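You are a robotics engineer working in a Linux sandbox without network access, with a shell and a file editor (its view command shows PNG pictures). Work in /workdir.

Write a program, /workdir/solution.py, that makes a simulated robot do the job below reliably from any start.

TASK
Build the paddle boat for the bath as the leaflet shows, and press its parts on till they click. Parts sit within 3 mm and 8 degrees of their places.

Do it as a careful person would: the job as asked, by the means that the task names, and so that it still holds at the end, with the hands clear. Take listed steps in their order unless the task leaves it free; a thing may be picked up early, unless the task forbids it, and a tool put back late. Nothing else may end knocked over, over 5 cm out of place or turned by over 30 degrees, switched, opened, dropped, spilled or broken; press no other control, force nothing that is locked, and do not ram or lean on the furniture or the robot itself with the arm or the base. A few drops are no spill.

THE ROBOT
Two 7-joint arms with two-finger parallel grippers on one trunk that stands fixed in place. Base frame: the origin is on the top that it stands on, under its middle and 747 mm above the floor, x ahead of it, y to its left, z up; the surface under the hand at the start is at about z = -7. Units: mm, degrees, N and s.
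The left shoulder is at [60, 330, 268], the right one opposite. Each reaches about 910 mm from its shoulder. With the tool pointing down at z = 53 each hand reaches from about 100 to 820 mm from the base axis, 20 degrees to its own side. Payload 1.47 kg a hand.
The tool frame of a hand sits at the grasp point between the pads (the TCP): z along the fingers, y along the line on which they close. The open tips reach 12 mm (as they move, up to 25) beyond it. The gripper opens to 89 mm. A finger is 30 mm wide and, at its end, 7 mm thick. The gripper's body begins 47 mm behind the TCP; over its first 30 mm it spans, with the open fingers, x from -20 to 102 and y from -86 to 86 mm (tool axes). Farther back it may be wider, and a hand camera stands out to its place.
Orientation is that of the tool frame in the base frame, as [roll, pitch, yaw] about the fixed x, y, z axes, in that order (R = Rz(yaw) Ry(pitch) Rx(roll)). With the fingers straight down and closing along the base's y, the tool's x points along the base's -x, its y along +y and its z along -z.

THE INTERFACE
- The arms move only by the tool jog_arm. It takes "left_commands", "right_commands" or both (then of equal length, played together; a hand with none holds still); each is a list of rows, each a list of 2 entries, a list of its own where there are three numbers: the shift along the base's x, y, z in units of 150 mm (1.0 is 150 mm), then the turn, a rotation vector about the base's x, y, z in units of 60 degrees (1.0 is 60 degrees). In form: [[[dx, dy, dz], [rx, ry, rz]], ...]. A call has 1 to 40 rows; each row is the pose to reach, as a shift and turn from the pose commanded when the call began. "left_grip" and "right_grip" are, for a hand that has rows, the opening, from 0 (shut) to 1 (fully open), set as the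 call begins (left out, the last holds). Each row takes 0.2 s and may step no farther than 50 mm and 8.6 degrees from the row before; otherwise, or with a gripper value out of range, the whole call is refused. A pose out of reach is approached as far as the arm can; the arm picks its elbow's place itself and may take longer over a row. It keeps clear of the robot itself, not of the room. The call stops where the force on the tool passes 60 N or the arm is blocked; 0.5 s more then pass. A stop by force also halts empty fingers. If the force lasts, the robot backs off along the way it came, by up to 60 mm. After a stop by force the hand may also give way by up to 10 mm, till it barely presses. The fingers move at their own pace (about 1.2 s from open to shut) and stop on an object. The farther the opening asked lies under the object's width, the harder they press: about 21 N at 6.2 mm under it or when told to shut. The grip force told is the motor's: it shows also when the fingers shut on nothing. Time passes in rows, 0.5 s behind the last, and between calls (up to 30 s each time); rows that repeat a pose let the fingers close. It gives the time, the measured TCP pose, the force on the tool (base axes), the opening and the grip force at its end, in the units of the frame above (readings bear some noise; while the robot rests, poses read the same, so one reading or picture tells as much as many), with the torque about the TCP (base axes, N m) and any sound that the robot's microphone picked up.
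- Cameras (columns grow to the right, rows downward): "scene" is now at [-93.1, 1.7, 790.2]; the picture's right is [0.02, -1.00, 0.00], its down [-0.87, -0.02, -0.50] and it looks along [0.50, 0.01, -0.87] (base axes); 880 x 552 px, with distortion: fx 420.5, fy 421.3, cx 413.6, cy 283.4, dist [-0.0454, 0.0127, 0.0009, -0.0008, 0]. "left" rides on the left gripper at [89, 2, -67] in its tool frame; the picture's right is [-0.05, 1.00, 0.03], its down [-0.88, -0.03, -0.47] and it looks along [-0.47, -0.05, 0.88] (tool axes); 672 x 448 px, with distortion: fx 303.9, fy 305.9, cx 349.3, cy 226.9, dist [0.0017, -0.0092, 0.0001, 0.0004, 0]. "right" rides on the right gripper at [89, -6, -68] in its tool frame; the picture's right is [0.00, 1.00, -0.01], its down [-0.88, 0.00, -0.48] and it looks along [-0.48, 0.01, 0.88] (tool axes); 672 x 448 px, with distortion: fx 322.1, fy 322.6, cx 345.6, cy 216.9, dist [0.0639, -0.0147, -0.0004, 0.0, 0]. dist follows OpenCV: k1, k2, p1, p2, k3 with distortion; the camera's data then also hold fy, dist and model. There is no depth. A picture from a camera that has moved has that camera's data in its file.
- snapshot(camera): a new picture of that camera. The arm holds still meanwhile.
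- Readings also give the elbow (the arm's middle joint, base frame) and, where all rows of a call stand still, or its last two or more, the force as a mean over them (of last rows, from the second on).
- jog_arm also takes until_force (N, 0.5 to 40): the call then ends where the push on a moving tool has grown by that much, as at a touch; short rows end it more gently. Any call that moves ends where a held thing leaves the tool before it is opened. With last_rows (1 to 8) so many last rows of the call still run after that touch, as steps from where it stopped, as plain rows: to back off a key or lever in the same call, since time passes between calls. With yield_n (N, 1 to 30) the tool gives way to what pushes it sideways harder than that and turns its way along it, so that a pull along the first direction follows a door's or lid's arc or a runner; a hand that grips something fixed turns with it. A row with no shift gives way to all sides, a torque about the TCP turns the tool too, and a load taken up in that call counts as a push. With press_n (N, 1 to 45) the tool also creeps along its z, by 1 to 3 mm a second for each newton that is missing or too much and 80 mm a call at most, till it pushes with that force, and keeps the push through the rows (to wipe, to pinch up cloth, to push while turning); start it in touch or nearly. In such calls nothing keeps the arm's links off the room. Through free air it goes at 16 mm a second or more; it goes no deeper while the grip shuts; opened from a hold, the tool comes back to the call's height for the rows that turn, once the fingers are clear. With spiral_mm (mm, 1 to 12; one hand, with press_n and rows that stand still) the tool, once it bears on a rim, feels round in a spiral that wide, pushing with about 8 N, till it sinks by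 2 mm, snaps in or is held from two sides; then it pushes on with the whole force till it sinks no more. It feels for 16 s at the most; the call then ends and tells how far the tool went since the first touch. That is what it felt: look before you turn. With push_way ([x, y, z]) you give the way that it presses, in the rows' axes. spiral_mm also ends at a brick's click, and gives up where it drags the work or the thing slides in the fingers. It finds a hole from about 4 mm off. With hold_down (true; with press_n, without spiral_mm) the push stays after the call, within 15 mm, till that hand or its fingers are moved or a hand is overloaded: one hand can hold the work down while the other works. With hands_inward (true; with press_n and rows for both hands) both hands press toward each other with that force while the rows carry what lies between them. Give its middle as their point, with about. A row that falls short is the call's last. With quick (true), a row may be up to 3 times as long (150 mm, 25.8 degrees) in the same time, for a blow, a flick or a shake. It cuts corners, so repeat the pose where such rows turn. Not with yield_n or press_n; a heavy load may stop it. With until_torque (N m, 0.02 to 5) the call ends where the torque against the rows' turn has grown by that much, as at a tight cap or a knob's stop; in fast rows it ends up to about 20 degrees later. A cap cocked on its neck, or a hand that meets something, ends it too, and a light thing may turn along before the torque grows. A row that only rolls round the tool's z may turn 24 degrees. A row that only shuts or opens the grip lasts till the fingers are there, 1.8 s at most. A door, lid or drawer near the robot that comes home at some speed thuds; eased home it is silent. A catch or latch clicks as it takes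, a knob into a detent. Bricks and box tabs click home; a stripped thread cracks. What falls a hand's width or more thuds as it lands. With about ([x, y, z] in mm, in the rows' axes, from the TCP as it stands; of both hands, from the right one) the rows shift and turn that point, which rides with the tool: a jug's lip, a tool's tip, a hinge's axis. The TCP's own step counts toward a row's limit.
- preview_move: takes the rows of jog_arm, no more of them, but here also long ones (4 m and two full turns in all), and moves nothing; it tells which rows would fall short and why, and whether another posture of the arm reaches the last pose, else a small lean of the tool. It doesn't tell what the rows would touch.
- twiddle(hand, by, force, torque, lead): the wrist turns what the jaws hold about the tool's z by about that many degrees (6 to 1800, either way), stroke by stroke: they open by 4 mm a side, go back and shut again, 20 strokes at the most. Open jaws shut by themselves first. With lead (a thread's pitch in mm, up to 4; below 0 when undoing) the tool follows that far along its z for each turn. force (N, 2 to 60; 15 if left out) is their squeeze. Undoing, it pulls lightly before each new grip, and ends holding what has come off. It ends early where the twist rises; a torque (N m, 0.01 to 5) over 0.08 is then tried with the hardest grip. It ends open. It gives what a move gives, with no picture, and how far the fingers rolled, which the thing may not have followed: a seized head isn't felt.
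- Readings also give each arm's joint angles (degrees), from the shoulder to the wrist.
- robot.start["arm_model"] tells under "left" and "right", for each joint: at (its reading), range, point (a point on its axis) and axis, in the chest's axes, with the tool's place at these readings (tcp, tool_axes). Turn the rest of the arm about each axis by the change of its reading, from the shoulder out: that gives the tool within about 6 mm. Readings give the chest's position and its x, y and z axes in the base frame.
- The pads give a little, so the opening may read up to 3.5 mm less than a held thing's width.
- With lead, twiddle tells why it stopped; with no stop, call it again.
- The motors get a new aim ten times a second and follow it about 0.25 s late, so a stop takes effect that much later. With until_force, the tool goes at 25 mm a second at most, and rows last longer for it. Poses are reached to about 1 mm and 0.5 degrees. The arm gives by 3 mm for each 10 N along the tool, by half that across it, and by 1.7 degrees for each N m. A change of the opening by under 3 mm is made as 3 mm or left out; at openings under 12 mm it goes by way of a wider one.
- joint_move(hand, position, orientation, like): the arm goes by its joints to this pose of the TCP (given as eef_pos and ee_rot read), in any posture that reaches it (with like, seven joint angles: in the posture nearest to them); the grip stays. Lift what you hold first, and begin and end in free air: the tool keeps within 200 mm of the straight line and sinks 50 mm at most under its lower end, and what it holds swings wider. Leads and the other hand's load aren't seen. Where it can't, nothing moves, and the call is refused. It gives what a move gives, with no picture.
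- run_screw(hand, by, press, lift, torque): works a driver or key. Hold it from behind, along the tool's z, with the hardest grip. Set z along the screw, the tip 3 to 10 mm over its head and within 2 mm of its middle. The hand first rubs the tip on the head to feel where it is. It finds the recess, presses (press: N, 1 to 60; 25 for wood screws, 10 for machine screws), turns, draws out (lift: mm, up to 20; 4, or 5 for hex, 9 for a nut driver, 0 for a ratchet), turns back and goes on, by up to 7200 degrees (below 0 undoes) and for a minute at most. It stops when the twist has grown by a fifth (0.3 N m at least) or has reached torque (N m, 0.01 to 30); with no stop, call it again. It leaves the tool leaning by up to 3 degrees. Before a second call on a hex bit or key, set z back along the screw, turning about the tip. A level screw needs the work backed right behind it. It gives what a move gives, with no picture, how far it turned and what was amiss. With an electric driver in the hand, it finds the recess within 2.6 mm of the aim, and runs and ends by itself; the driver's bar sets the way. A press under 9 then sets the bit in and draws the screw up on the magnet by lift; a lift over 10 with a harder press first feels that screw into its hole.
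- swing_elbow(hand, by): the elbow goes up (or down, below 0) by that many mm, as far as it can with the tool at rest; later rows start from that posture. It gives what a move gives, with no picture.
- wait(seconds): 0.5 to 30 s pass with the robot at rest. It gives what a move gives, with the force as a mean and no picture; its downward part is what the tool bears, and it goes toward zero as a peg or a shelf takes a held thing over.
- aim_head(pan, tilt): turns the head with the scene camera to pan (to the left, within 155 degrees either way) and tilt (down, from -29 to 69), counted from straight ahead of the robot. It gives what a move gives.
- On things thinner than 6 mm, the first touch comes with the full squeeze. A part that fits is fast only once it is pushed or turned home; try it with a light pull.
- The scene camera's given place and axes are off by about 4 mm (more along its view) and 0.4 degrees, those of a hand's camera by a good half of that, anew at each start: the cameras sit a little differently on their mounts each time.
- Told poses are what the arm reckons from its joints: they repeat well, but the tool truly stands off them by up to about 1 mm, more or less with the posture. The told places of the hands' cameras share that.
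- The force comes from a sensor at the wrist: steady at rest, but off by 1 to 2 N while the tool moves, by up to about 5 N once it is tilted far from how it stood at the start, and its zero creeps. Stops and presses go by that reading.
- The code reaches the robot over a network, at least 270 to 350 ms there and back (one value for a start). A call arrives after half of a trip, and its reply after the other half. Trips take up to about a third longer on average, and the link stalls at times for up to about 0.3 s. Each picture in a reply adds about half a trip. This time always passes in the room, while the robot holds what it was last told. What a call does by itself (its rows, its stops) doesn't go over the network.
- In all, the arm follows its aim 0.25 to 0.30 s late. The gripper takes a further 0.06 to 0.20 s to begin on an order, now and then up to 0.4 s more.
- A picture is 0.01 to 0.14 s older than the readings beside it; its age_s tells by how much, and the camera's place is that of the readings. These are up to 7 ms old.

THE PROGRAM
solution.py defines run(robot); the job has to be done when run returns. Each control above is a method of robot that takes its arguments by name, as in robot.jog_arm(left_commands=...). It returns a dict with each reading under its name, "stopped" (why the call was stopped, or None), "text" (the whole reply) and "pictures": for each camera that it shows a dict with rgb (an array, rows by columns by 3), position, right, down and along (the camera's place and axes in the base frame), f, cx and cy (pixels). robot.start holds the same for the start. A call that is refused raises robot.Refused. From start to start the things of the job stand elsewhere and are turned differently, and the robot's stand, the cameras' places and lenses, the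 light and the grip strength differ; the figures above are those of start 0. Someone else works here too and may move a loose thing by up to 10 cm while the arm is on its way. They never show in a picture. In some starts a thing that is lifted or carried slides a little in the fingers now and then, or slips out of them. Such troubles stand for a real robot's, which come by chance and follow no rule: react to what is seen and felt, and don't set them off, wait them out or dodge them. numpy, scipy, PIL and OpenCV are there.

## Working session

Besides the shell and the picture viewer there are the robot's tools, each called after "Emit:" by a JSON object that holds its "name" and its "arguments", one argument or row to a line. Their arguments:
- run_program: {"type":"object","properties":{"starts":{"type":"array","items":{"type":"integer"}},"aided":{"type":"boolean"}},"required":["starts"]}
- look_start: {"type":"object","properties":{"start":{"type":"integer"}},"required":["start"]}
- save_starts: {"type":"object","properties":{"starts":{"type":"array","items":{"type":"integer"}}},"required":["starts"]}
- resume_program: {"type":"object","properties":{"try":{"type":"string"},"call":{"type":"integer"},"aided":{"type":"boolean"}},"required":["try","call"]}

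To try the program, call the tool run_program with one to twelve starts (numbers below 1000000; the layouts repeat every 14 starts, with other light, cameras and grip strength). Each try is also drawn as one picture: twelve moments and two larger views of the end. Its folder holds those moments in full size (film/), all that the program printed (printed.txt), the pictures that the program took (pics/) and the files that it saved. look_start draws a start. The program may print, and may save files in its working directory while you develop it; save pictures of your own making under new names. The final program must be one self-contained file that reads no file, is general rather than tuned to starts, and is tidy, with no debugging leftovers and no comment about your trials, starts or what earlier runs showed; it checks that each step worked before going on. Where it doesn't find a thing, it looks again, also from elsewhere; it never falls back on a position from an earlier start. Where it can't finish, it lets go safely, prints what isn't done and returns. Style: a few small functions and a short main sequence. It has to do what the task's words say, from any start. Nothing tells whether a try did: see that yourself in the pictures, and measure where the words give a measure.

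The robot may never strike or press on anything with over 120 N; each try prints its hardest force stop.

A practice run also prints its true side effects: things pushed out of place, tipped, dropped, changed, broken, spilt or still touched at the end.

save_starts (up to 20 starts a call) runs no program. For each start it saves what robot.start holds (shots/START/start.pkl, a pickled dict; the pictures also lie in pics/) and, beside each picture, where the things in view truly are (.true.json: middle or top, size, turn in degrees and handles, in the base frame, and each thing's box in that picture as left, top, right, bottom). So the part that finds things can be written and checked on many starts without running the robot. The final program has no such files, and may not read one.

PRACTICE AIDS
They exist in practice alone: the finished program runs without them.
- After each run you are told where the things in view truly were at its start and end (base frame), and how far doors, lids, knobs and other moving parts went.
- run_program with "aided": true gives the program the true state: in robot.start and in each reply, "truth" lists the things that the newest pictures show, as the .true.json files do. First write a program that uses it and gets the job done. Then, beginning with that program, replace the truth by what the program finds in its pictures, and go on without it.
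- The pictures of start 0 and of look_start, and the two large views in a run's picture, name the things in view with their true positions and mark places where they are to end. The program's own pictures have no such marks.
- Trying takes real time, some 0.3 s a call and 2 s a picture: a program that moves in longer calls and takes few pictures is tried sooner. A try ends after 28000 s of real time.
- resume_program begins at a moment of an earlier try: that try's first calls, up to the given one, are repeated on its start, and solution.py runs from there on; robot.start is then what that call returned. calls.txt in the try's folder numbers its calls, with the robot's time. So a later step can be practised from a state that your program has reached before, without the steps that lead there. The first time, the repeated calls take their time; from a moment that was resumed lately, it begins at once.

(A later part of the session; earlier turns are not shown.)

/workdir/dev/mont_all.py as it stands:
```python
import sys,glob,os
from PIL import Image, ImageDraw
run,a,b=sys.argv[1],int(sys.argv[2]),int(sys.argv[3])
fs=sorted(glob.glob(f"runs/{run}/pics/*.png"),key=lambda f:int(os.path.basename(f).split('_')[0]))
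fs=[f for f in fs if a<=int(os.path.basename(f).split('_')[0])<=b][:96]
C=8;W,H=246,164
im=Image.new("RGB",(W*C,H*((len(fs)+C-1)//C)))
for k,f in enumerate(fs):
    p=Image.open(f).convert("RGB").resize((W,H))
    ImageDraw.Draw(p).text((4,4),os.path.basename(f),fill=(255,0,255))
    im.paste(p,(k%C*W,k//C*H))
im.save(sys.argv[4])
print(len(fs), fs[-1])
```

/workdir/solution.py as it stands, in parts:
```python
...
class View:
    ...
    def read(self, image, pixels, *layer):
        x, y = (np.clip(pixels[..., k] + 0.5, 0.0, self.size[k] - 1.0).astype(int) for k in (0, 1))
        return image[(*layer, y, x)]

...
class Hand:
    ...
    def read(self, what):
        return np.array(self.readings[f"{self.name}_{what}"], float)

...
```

View /tmp/a1.png

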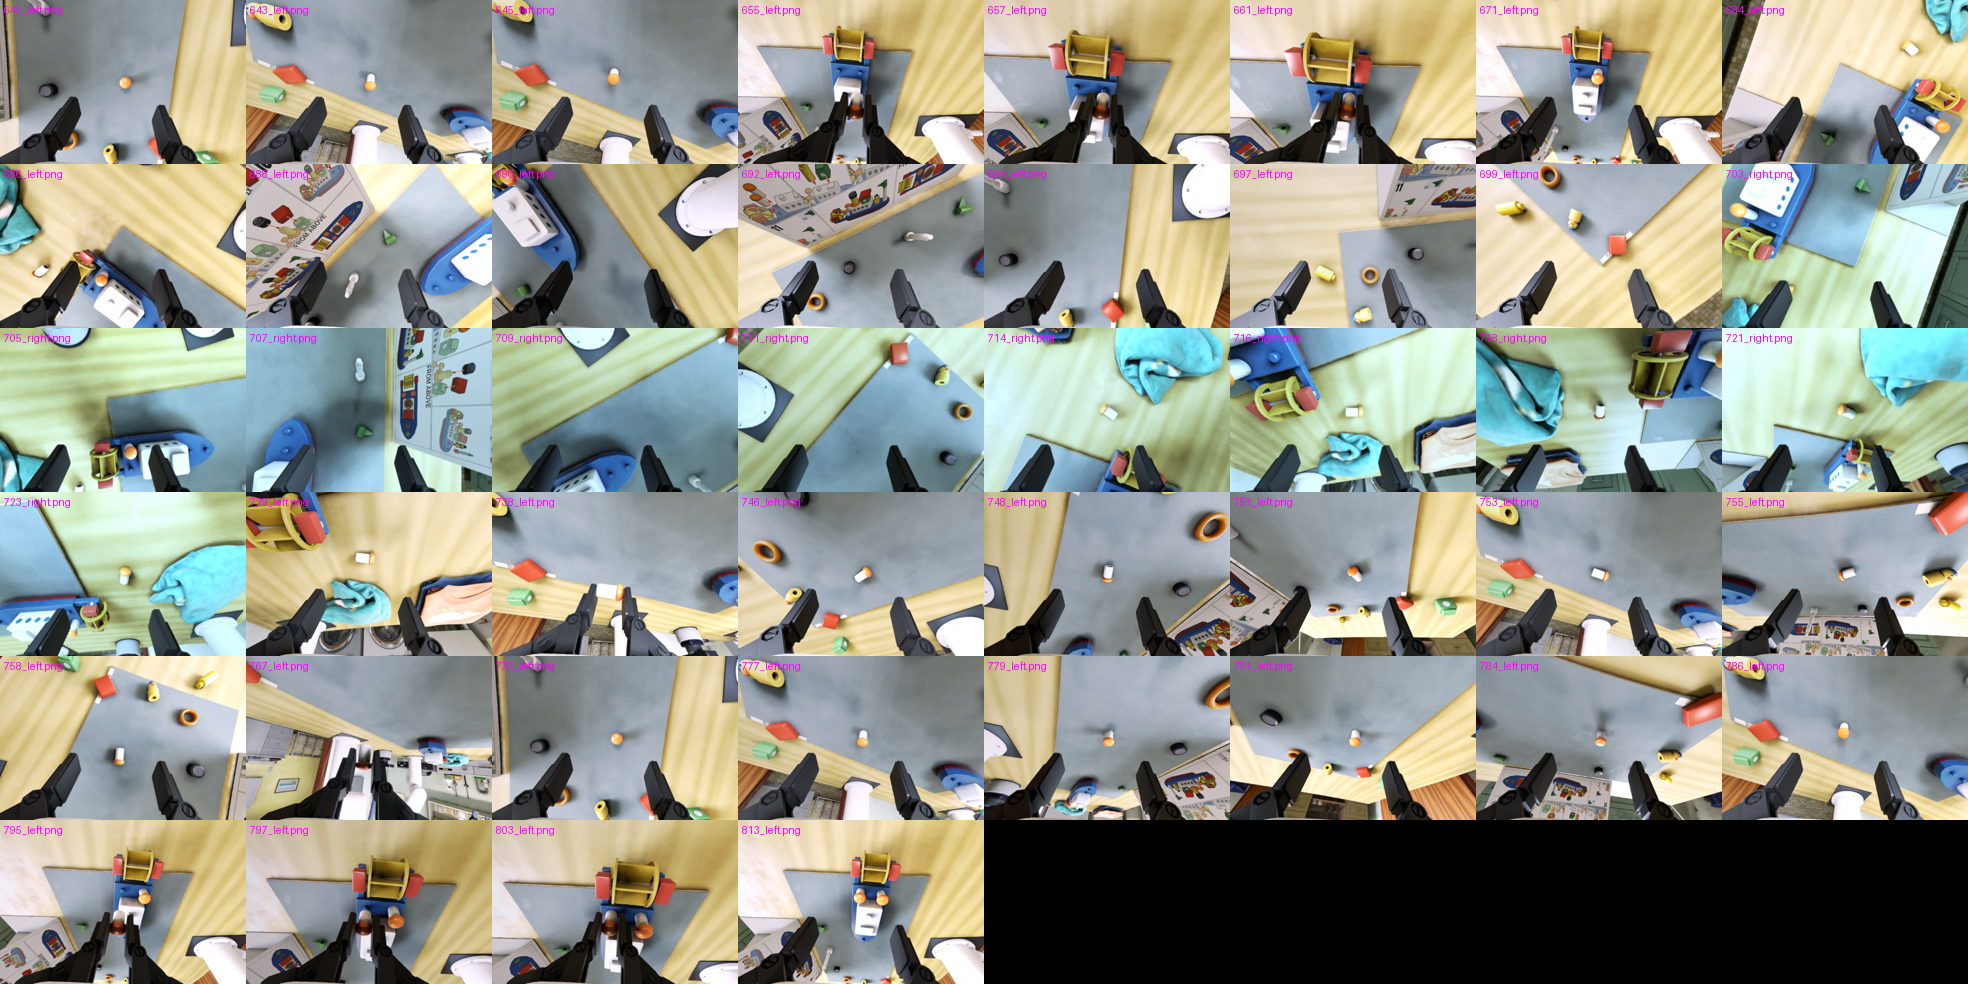

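View /tmp/a2.png

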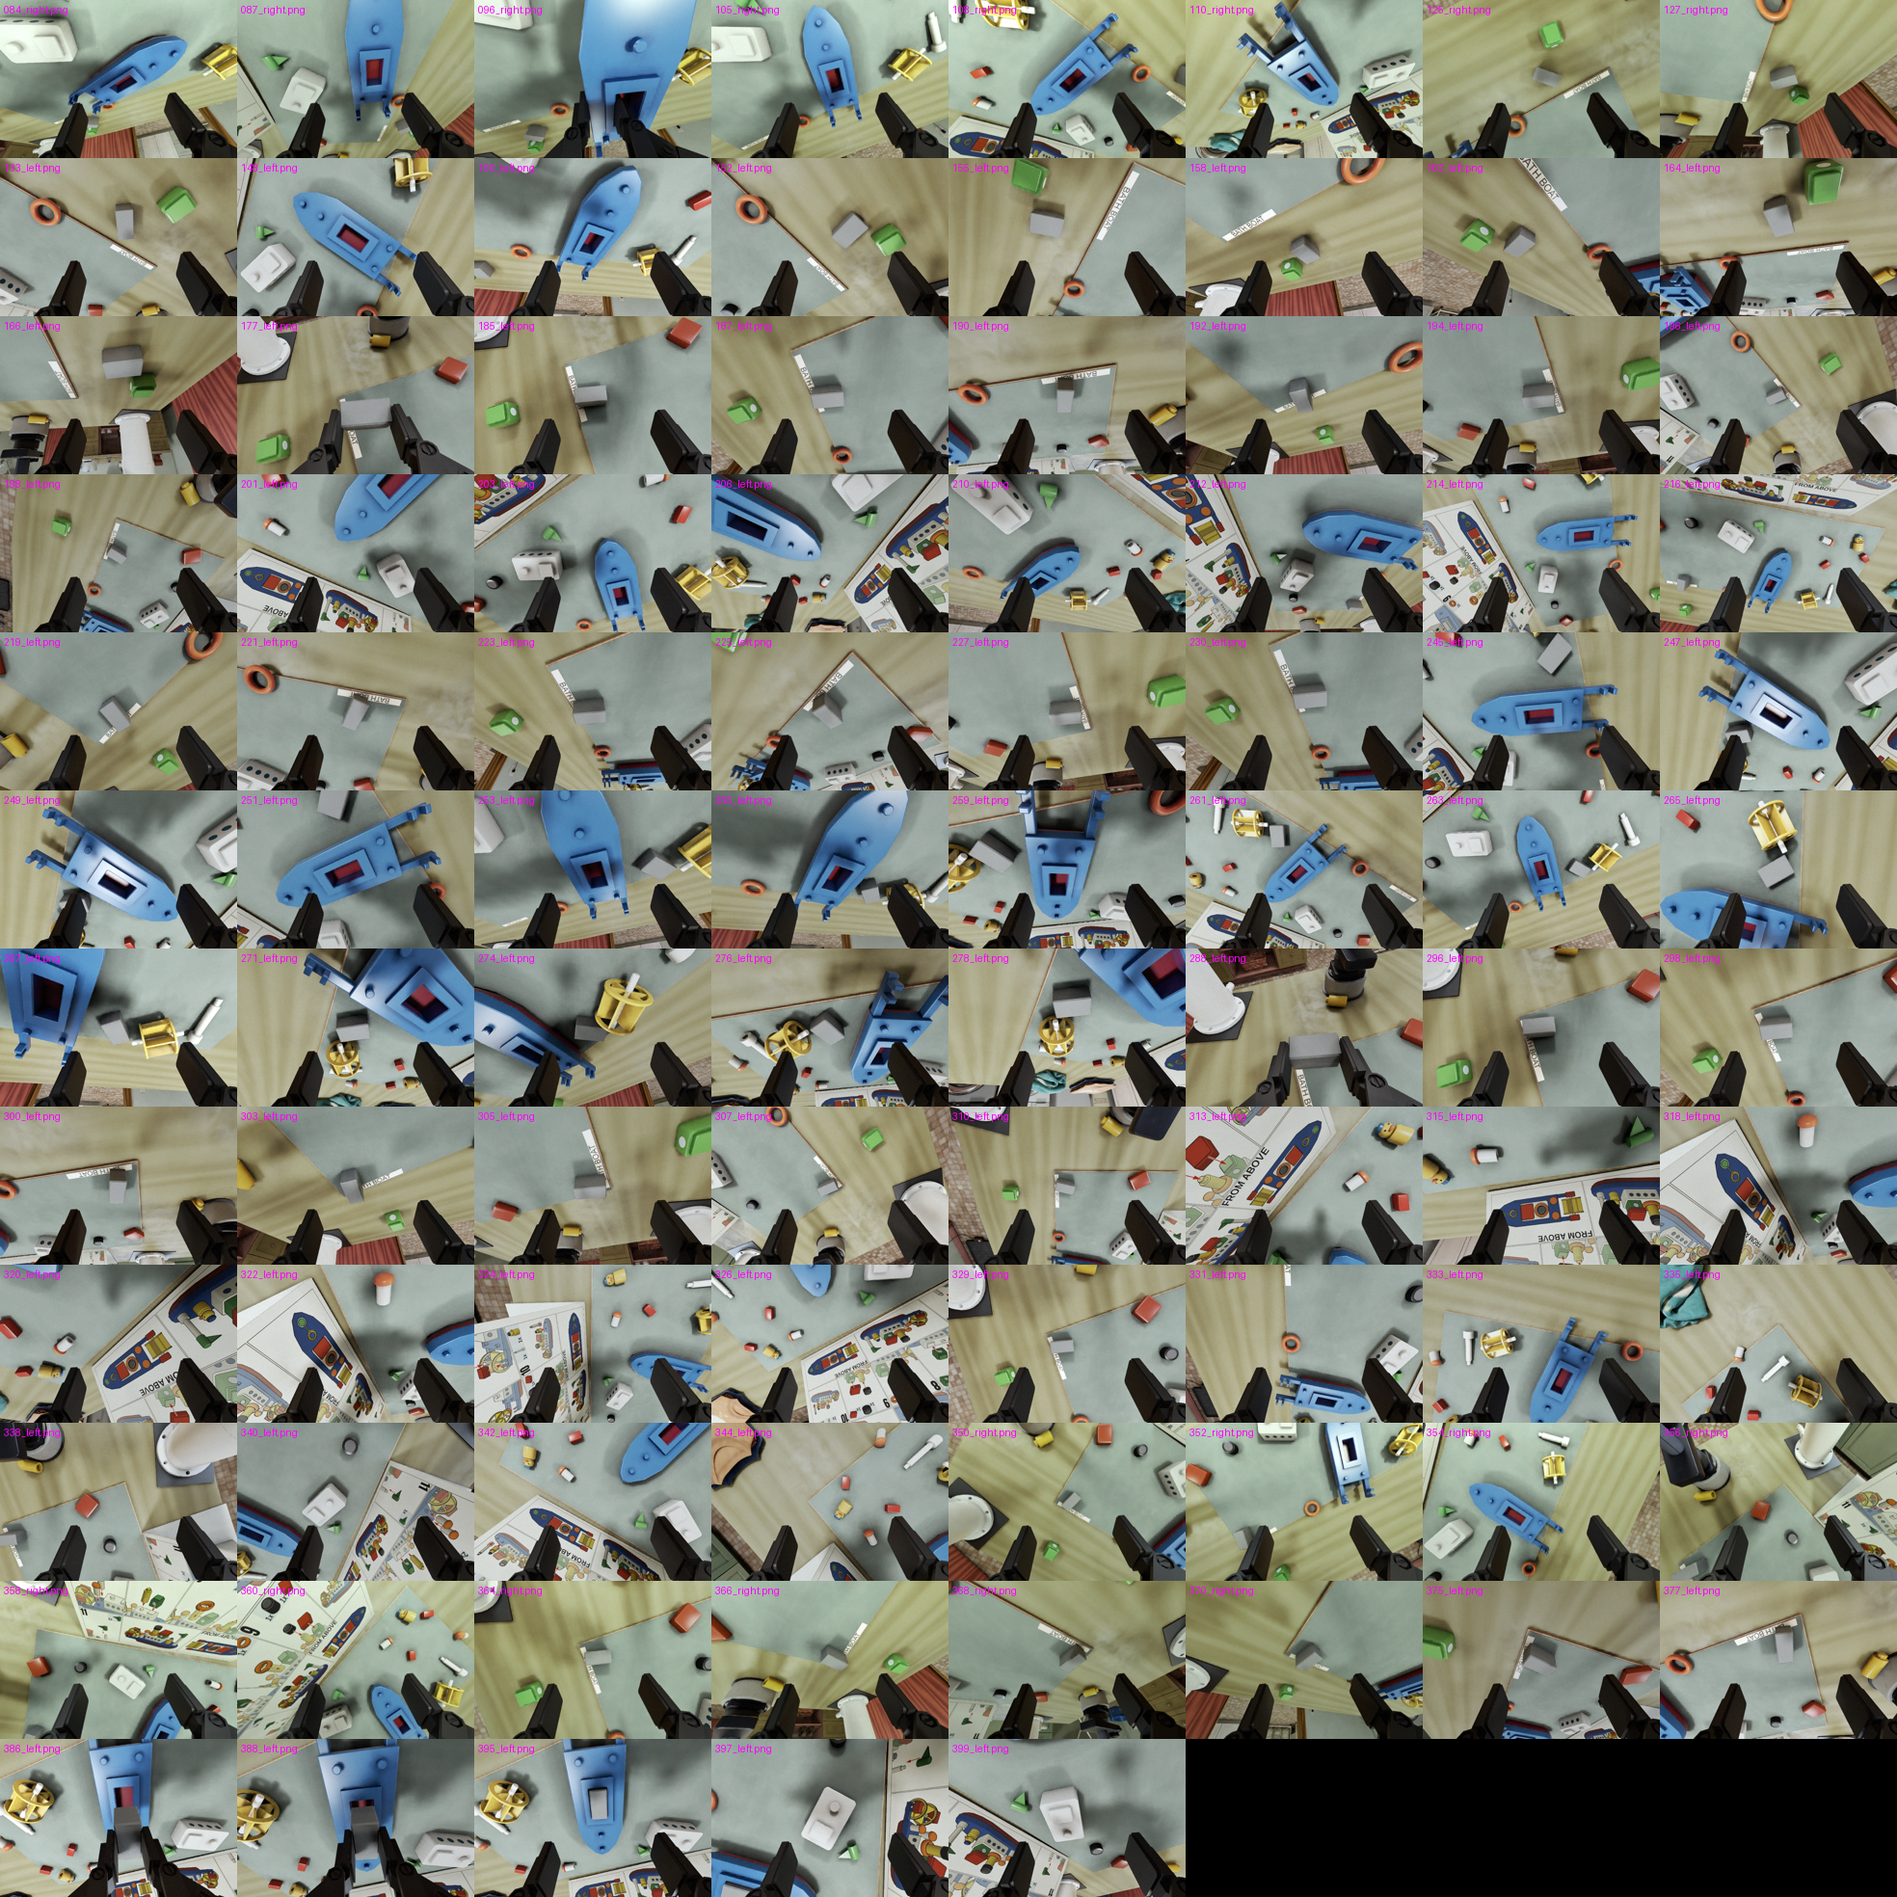

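View /tmp/a3.png

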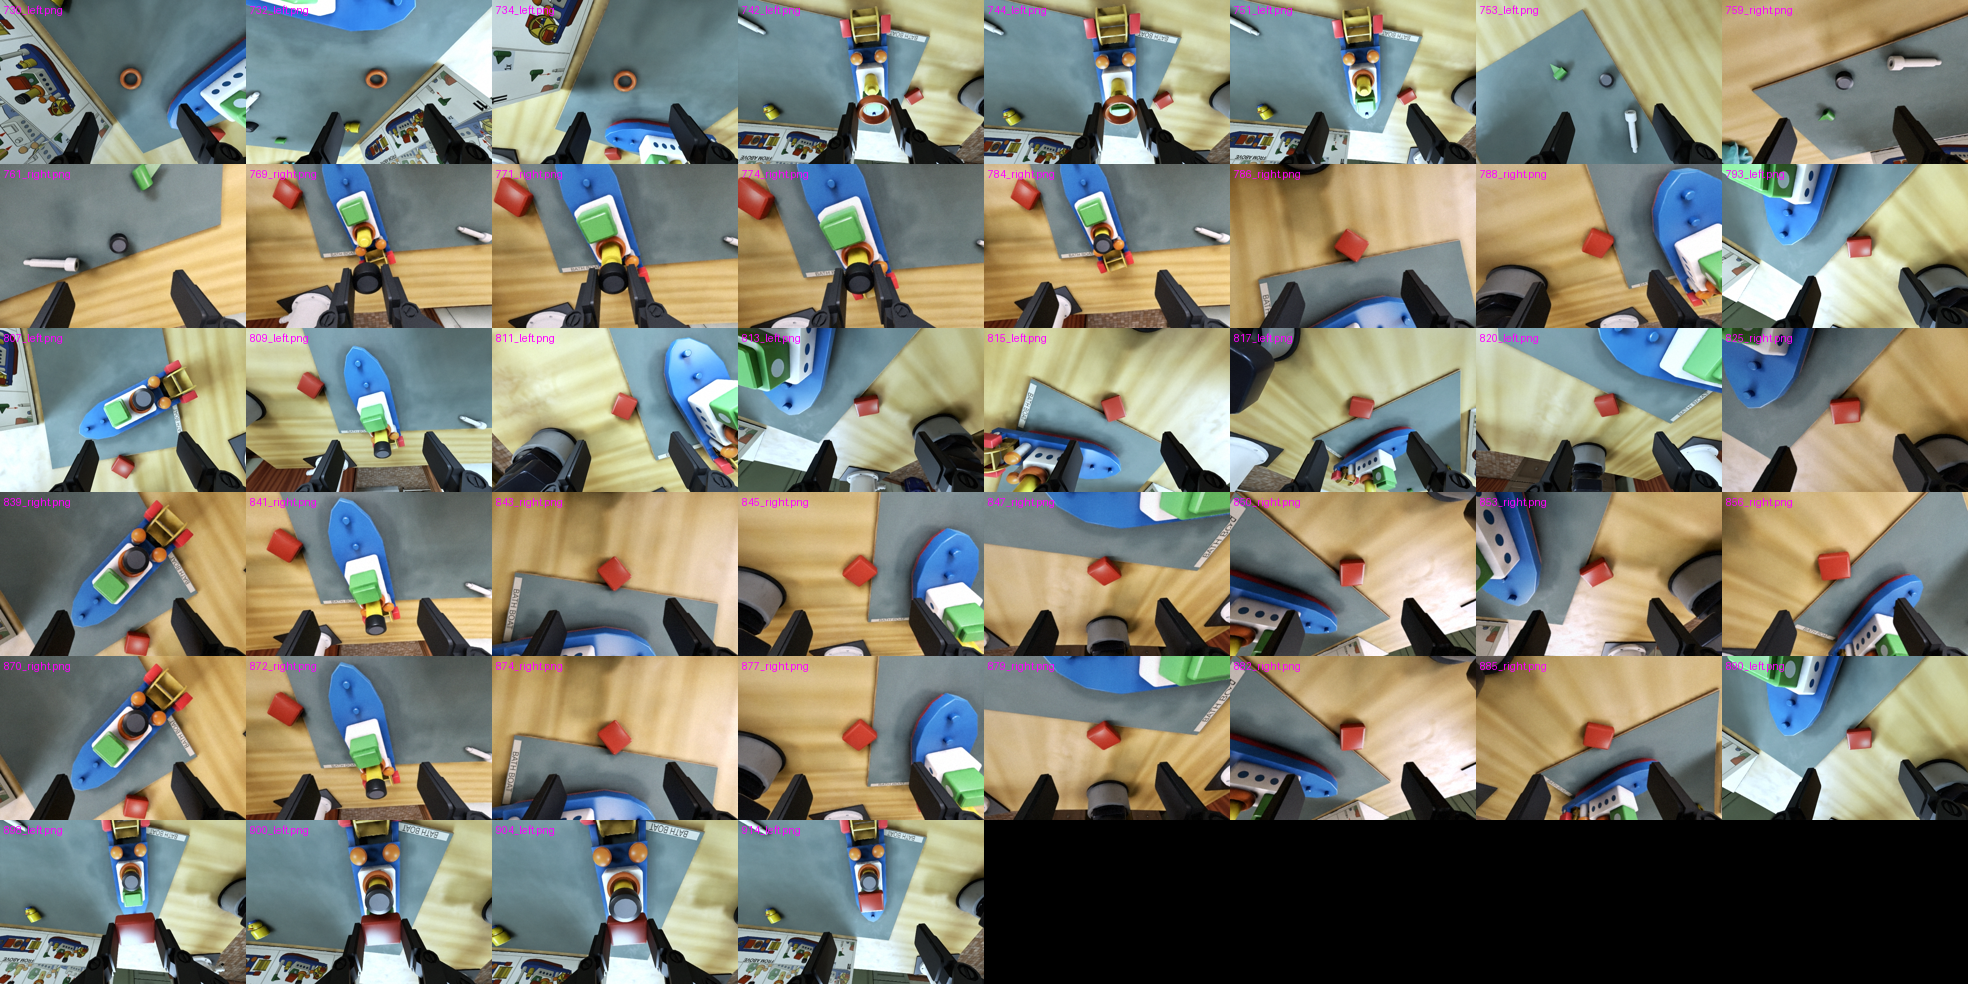

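```bash
cd /workdir && python3 dev/mont_all.py 047_start127 425 615 /tmp/a1.png; python3 dev/mont_all.py 047_start127 715 880 /tmp/a2.png; python3 dev/mont_all.py 047_start139 235 665 /tmp/a3.png
```

```text
48 runs/047_start127/pics/613_left.png
40 runs/047_start127/pics/876_left.png
84 runs/047_start139/pics/662_left.png
```

View /tmp/a1.png

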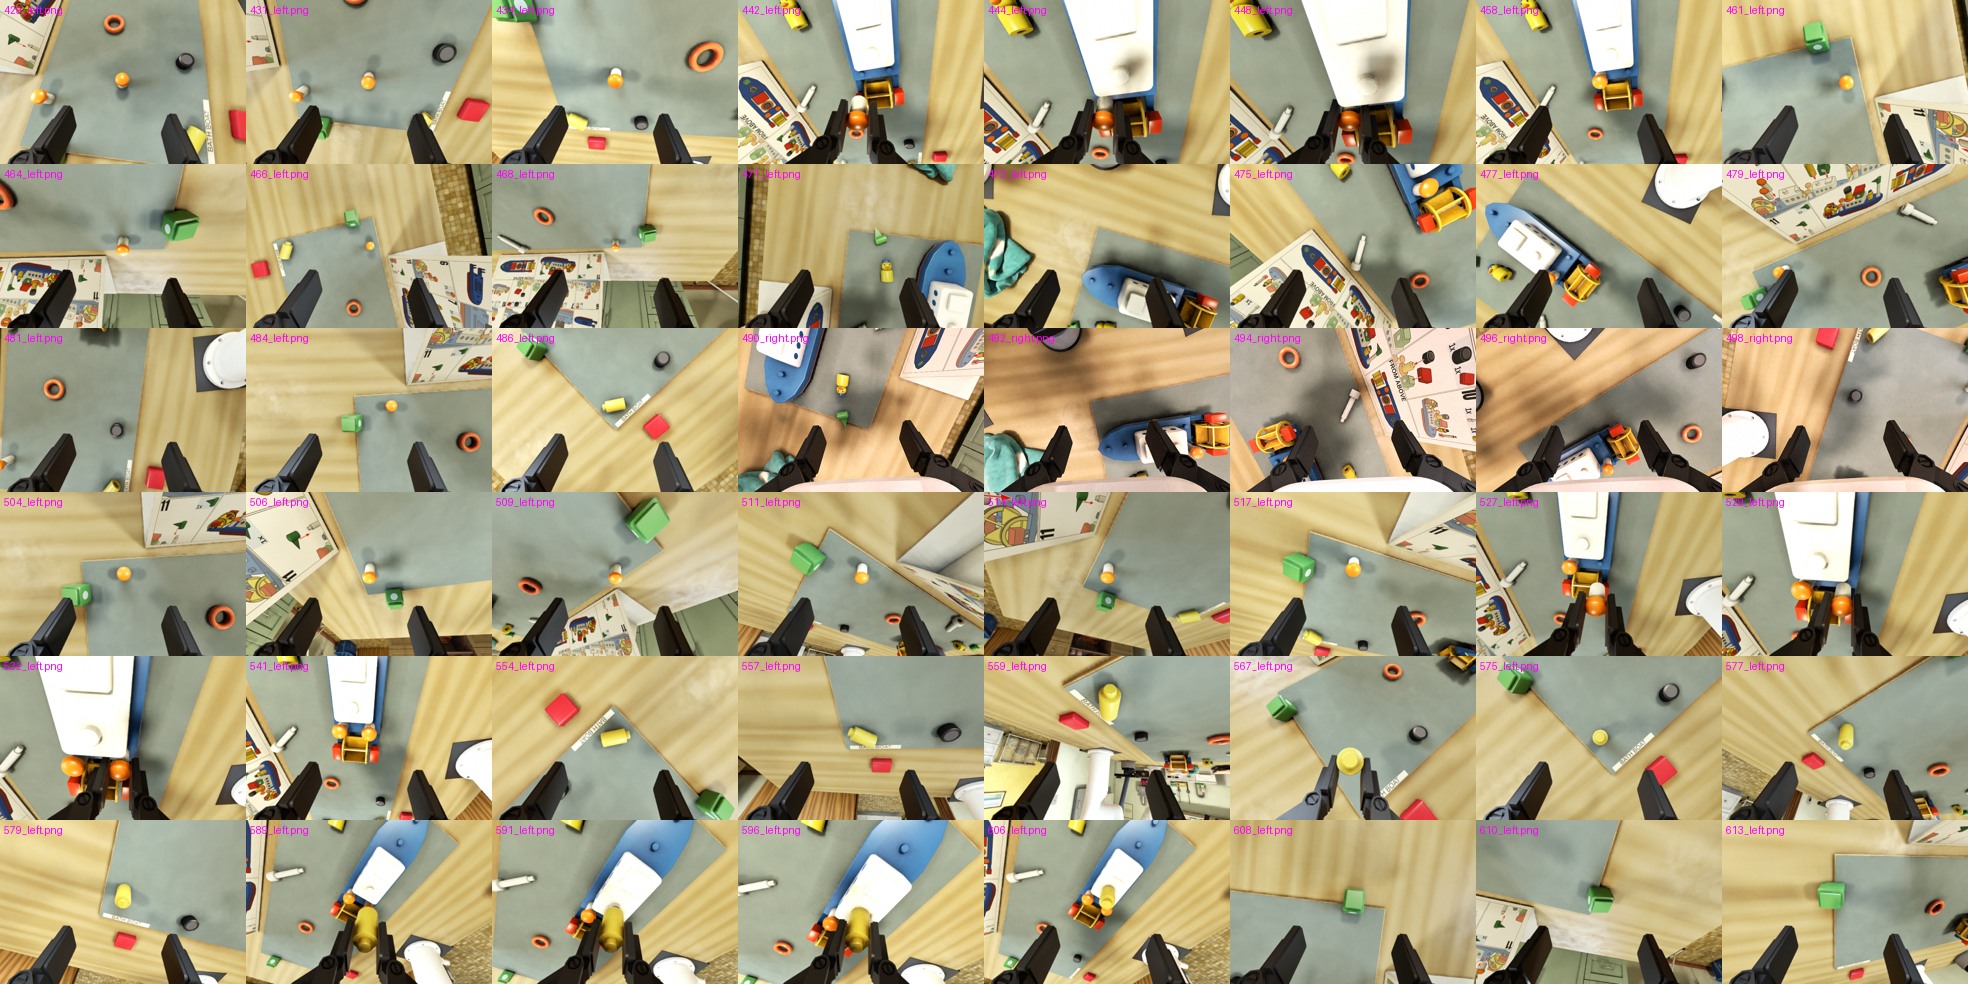

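View /tmp/a2.png

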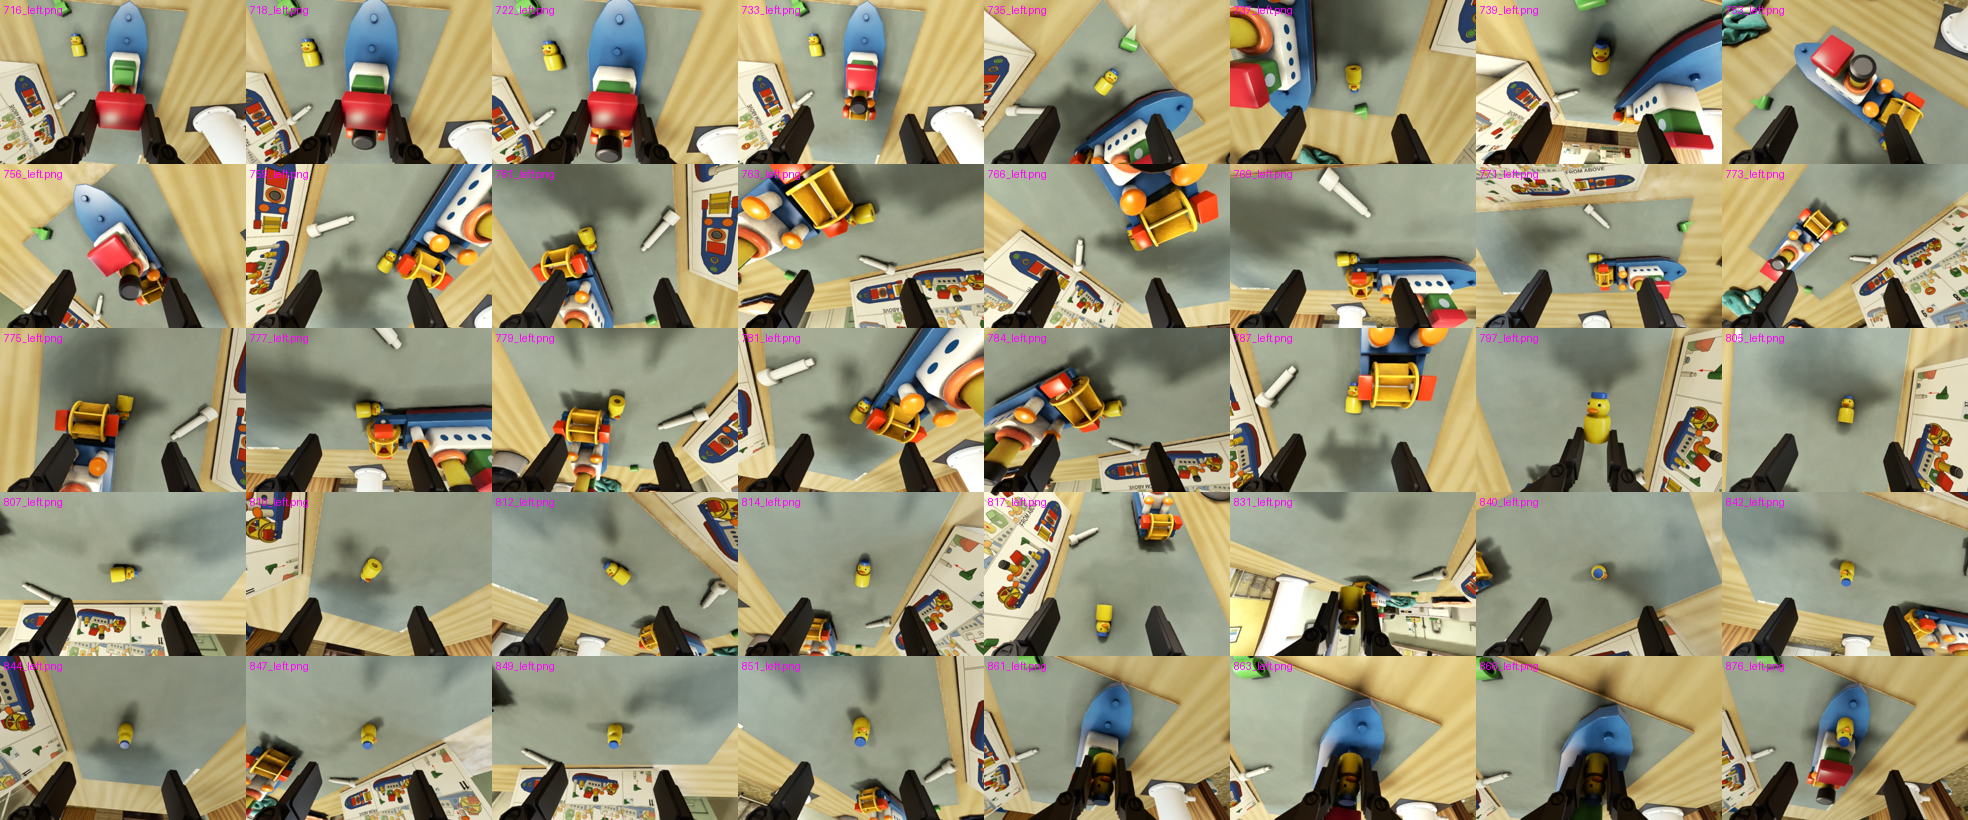

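View /tmp/a3.png

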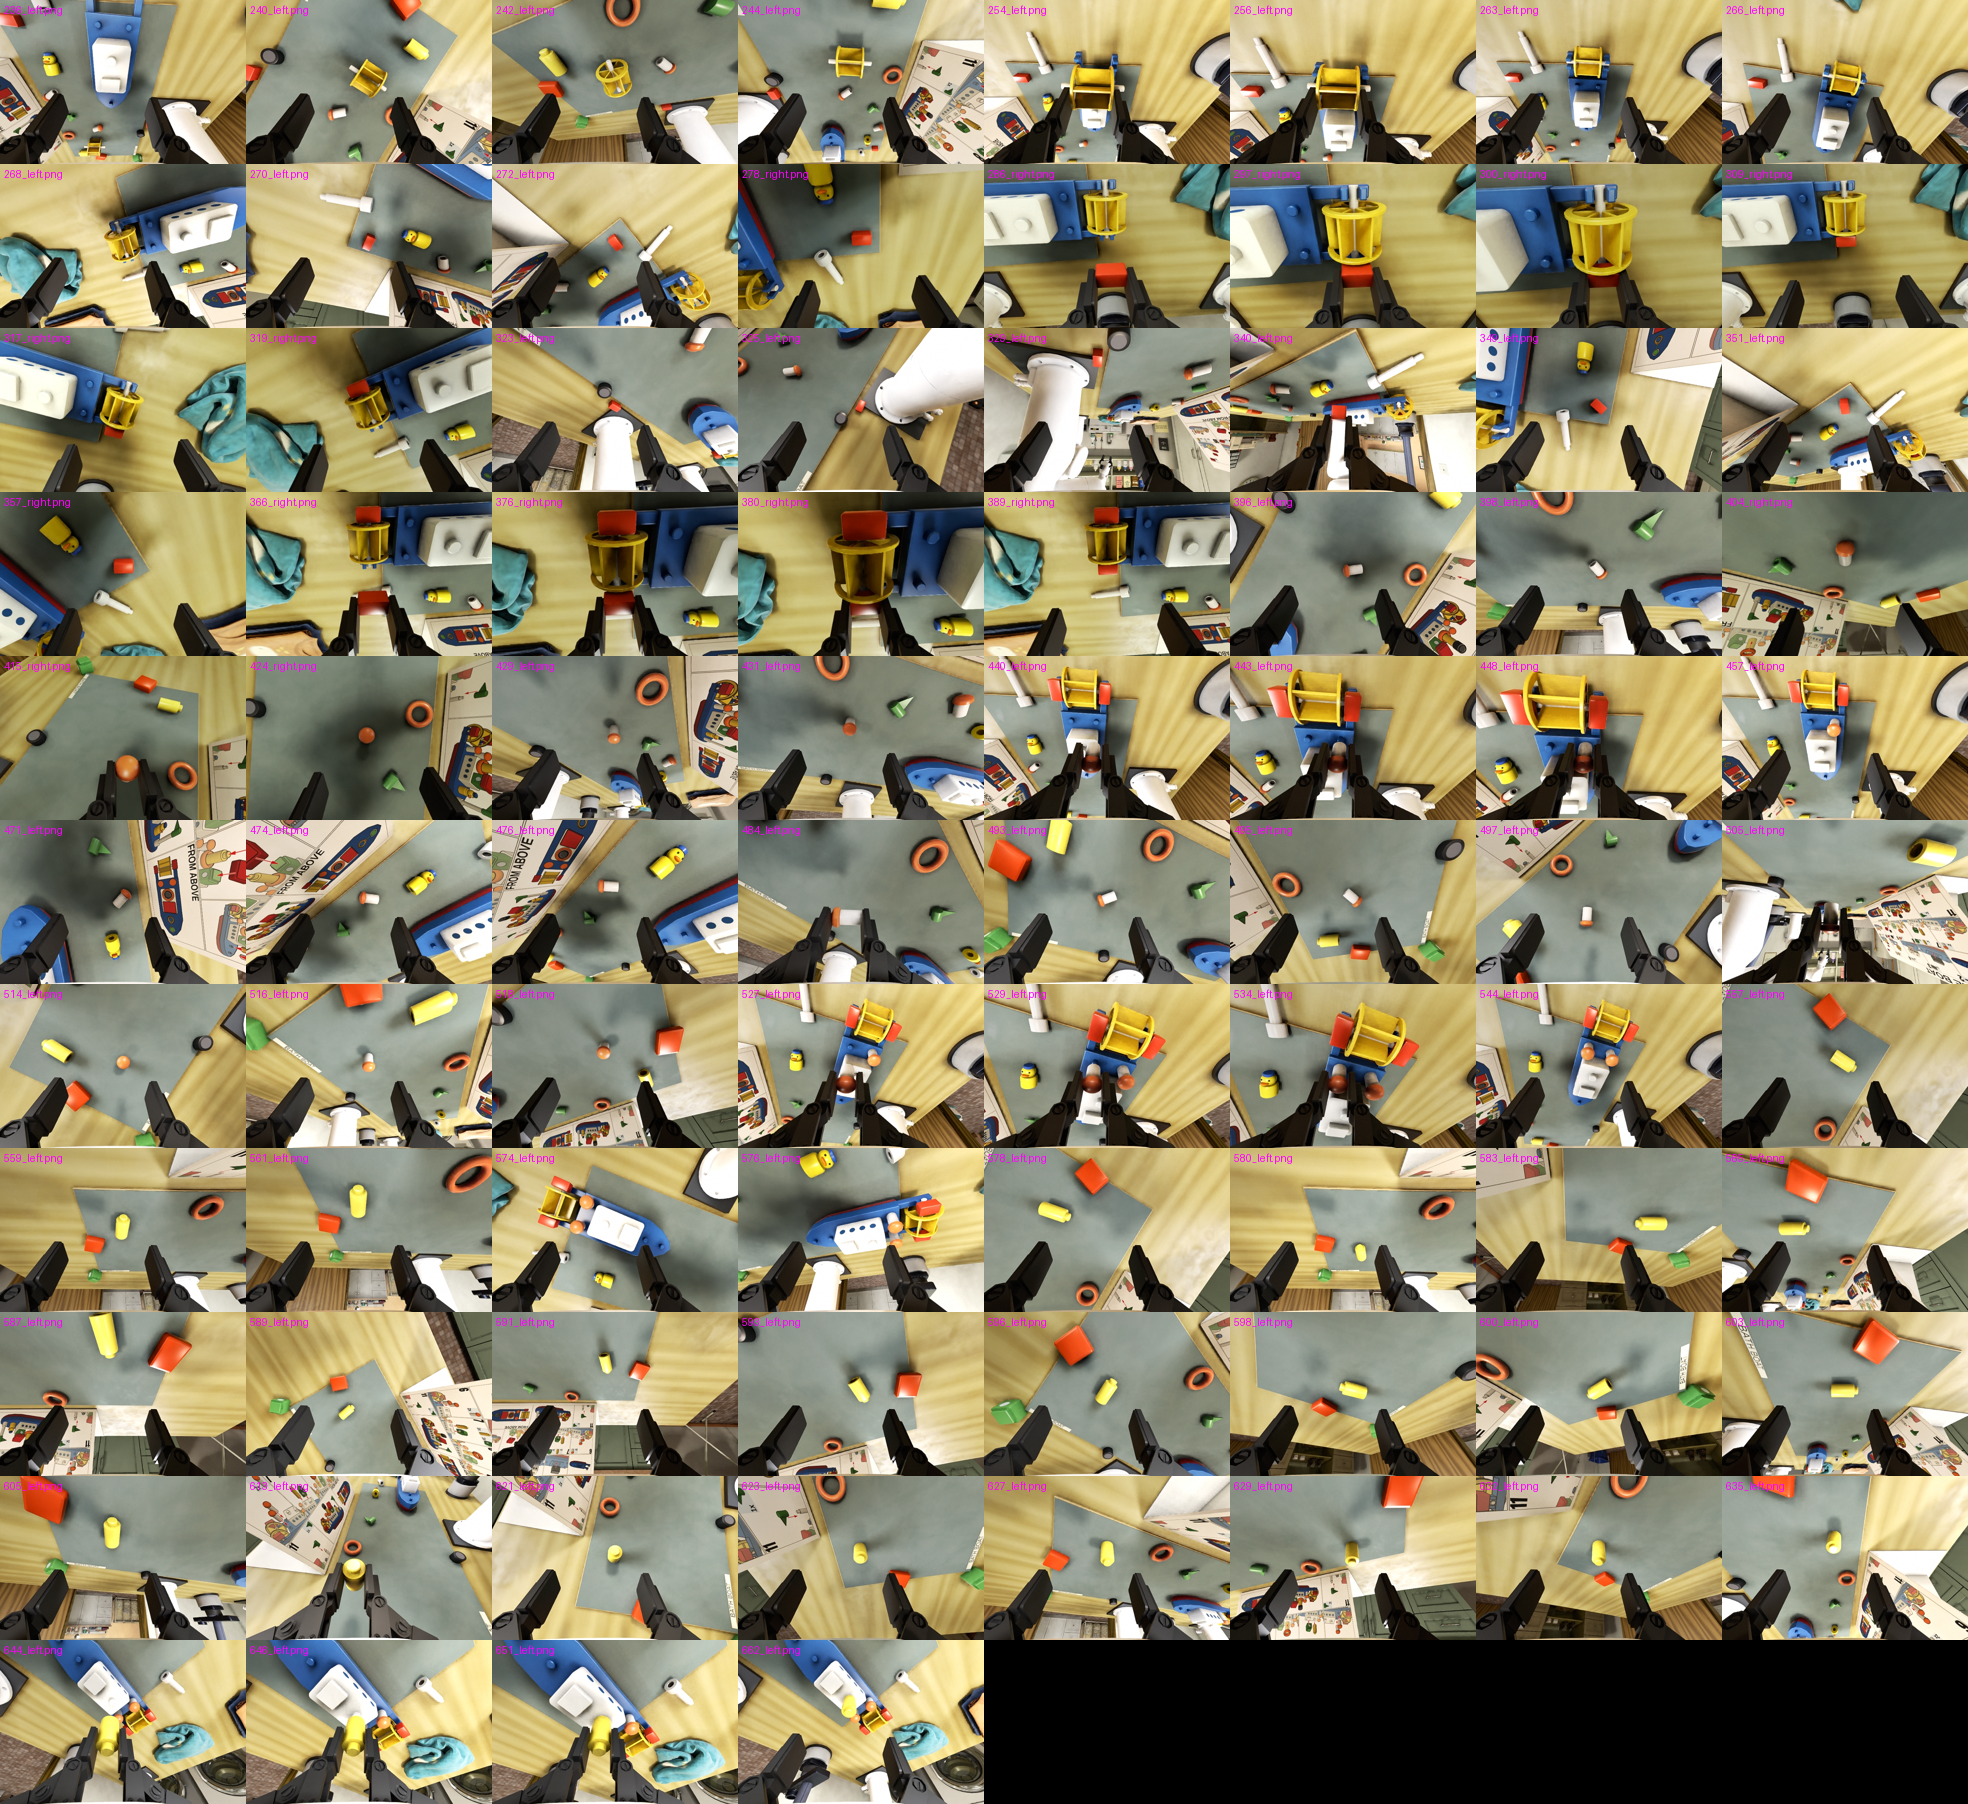

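```bash
cd /workdir && md5sum solution.py runs/047_start*/solution.py | awk '{print $1}' | sort | uniq -c; python3 -c "import ast;ast.parse(open('solution.py').read());print('parses')"; wc -c runs/047_start*/printed.txt | tail -13; for s in 129 130 131 133 134 137; do echo "== $s"; ls runs/047_start$s/pics/*.png | xargs -n1 basename | sort -n | tr '\n' ' ' | sed 's/\.png//g; s/_right/R/g; s/_left/L/g'; echo; done
```

```text
     13 30cc40748396ee1530ca680bdbb4b62f
parses
0 runs/047_start127/printed.txt
0 runs/047_start128/printed.txt
0 runs/047_start129/printed.txt
0 runs/047_start130/printed.txt
0 runs/047_start131/printed.txt
0 runs/047_start132/printed.txt
0 runs/047_start133/printed.txt
0 runs/047_start134/printed.txt
0 runs/047_start136/printed.txt
0 runs/047_start137/printed.txt
0 runs/047_start138/printed.txt
0 runs/047_start139/printed.txt
0 total
== 129
000L 000R 000_scene 009L 011L 014L 016L 019L 023R 025R 028R 030R 033R 037L 040L 042L 045L 047L 050L 052L 055L 060R 063R 065R 068R 070R 073R 077R 082L 085L 087L 090L 100L 111L 113L 118R 129R 141L 143L 146L 155L 163L 167L 169L 179L 188L 197L 205L 208L 210L 223L 225L 227L 236L 238L 246L 249L 252L 255L 264L 266L 269L 279L 294L 296L 298L 307L 310L 317L 319L 321L 324L 327L 329L 337L 349L 354L 364L 370R 372R 376L 388L 390L 392L 394L 396L 405L 416L 422L 431L 448R 451R 453R 462R 464R 467R 478R 481R 483R 485R 493R 502R 504R 506R 515R 517R 520R 531R 535L 537L 540L 548L 557L 559L 561L 570L 572L 575L 583L 587L 589L 591L 600L 602L 606L 616L 630L 632L 634L 643L 645L 652L 656L 658L 660L 668L 670L 673L 683L 697L 699L 702L 712L 714L 725L 728L 730L 734L 742L 750L 752L 754L 756L 759L 761L 771L 773L 784L 786L 788L 793R 802R 810R 814R 819L 828L 836L 838L 841L 850L 852L 855L 864L 867L 869L 871L 880L 900R 902R 904R 912R 914R 919R 929R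 945R 947R 
== 130
000L 000R 000_scene 008L 010L 013L 015L 018L 022R 024R 027R 029R 032R 036L 039L 041L 044L 048L 050L 054L 057L 062R 065R 067R 070R 072R 075R 077R 080R 082R 085R 088R 090R 093R 103R 113R 122R 124R 126R 130R 132R 135R 141L 150L 158L 161L 164L 175L 177L 183R 192R 194R 202R 204R 206R 208R 217R 219R 222R 233R 247R 249R 251R 261R 263R 271R 273R 275R 277R 279R 281R 291R 300R 302R 304R 312R 323R 335R 342R 344R 350L 352L 354L 363L 372L 374L 379R 388R 398R 410R 417L 419L 422L 430L 432L 443L 445L 448L 453R 462R 472R 474R 476R 484R 487R 490R 498R 500R 502R 504R 513R 522R 524R 527R 535R 537R 541R 551R 565R 569R 575L 585L 587L 590L 600L 614L 616L 621R 629R 631R 639R 642R 644R 646R 654R 656R 668R 670R 673R 675R 683R 685R 688R 698R 717L 719L 722L 732L 740L 742L 744L 753L 761L 763L 765L 768L 770L 772L 781L 783L 786L 795L 807L 810L 813L 822L 830L 833L 838R 847R 849R 852R 862R 864R 866R 869R 878R 898L 900L 902L 910L 912L 915L 925L 939L 941L 
== 131
000L 000R 000_scene 010L 013L 015L 017L 020L 024R 027R 029R 031R 034R 038L 041L 043L 046L 048L 051L 053L 056L 061R 064R 066R 069R 071R 073R 078L 081L 084L 086L 092R 102R 111R 113R 120L 130L 140L 143L 145L 155L 167R 177R 185R 188R 191R 205L 207L 211L 220L 223L 230L 233L 236L 238L 248L 250L 253L 263L 278L 281L 286R 296R 298R 305R 307R 309R 312R 315R 317R 325R 336R 348R 355R 358R 360R 362R 364R 373R 383R 387R 397R 404L 406L 409L 418L 426L 428L 431L 439L 441L 445L 455L 471L 473L 478R 488R 496R 499R 501R 510R 512R 515R 525R 542L 544L 547L 556L 566L 568L 570L 578L 580L 584L 595L 598L 600L 602L 611L 613L 619L 629L 632L 634L 636L 645L 647L 655L 658L 660L 662L 671L 673L 677L 688L 701L 703L 706L 715L 717L 720L 731L 747L 749L 752L 760L 769L 771L 773L 776L 779L 781L 790L 792L 796L 807L 821L 823L 825L 833L 835L 840L 850L 852L 854L 856L 864L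 872L 874L 876L 886L 904R 907R 909R 918R 920R 926R 935R 938R 941R 943R 954R 957R 
== 133
000L 000R 000_scene 011L 013L 016L 018L 021L 025R 027R 030R 032R 035R 039L 042L 044L 047L 051L 053L 056L 058L 063R 066R 069R 071R 074R 076R 081L 084L 087L 089L 095R 105R 114R 117R 122L 132L 144R 153R 162R 165R 167R 182L 184L 186L 196L 198L 206L 210L 212L 214L 224L 226L 229L 239L 252L 254L 260R 269R 271R 279R 281R 284R 287R 292L 296R 306R 317R 321R 331R 338R 341R 343R 347R 351R 360R 370R 373R 384R 402L 404L 406L 415L 418L 429L 431L 433L 439R 448R 456R 458R 462R 471R 480R 482R 485R 493R 495R 506R 510L 512L 515L 523L 531L 533L 535L 545L 547L 552L 562L 578L 580L 582L 591L 593L 596L 605L 609L 611L 613L 621L 623L 630L 633L 635L 638L 647L 649L 654L 663L 678L 680L 682L 691L 693L 696L 705L 709L 711L 713L 723L 731L 733L 736L 746L 754L 756L 758L 760L 762L 764L 772L 775L 780L 789L 792L 794L 796L 806L 815L 817L 819L 828L 836L 838L 841L 850L 852L 856L 865L 878L 880L 883L 893L 912R 914R 917R 925R 927R 932R 943R 959R 961R 963R 974R 977R 
== 134
000L 000R 000_scene 007L 010L 012L 015L 017L 021R 024R 026R 029R 031R 035L 038L 040L 043L 045L 048L 056R 058R 061R 063R 066R 068R 071R 073R 077R 080R 083R 085R 090L 099L 108L 111L 117R 126R 135R 137R 143L 152L 165R 173R 182R 185R 189R 200R 202R 208L 216L 219L 226L 228L 231L 238R 247R 249R 253R 264R 277R 279R 281R 291R 293R 300R 302R 305R 308R 310R 313R 322R 334R 346R 353R 356R 359R 363R 366R 375R 384R 386R 388R 396R 408R 419R 426L 432R 435R 444R 453R 455R 457R 466R 468R 471R 479R 481R 483R 486R 494R 502R 505R 510L 519L 527L 531R 535R 543R 545R 554R 556R 558R 560R 570R 578R 580R 582R 590R 593R 597R 607R 619R 621R 624R 633R 635R 638R 648R 664R 667R 673L 682L 684L 691L 694L 696L 698L 707L 709L 712L 722L 737L 739L 741L 750L 752L 763L 765L 767L 774R 782R 790R 793R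 795R 804R 813R 815R 817R 820R 823R 825R 833R 835R 838R 848R 862R 865R 868R 877R 885R 887R 890R 898R 900R 903R 913R 915R 917R 920R 929R 949L 951L 956R 965R 967R 970R 979R 981R 984R 
== 137
000L 000R 000_scene 010L 013L 015L 018L 020L 024R 027R 029R 032R 034R 037L 039L 042L 044L 047L 049L 052L 054L 060R 062R 065R 067R 070R 072R 077L 080L 083L 085L 088L 097L 107L 117L 126L 129L 131L 144L 146L 148L 158L 160L 168L 172L 174L 176L 186L 188L 193L 203L 216L 219L 221L 231L 233L 240L 242L 245L 250R 254L 259R 270R 279R 284R 294R 303L 305L 307L 309L 315R 323R 333R 344R 352L 355L 359L 370L 378L 380L 383L 392L 394L 397L 406L 420L 422L 426L 434L 442L 444L 448L 456L 464L 466L 469L 478L 480L 483L 493L 508L 510L 512L 520L 529L 531L 533L 542L 544L 550L 559L 562L 564L 566L 575L 577L 583L 592L 605L 607L 610L 619L 621L 628L 630L 633L 636L 645L 647L 650L 659L 662L 664L 666L 677L 679L 684L 693L 709L 711L 713L 727L 735L 737L 739L 741L 743L 746L 754L 756L 760L 770L 784L 786L 792R 801R 809R 811R 813R 821R 824R 827R 837R 850R 855L 857L 866L 886R 888R 891R 899R 901R 906R 916R 930R 933R 
```

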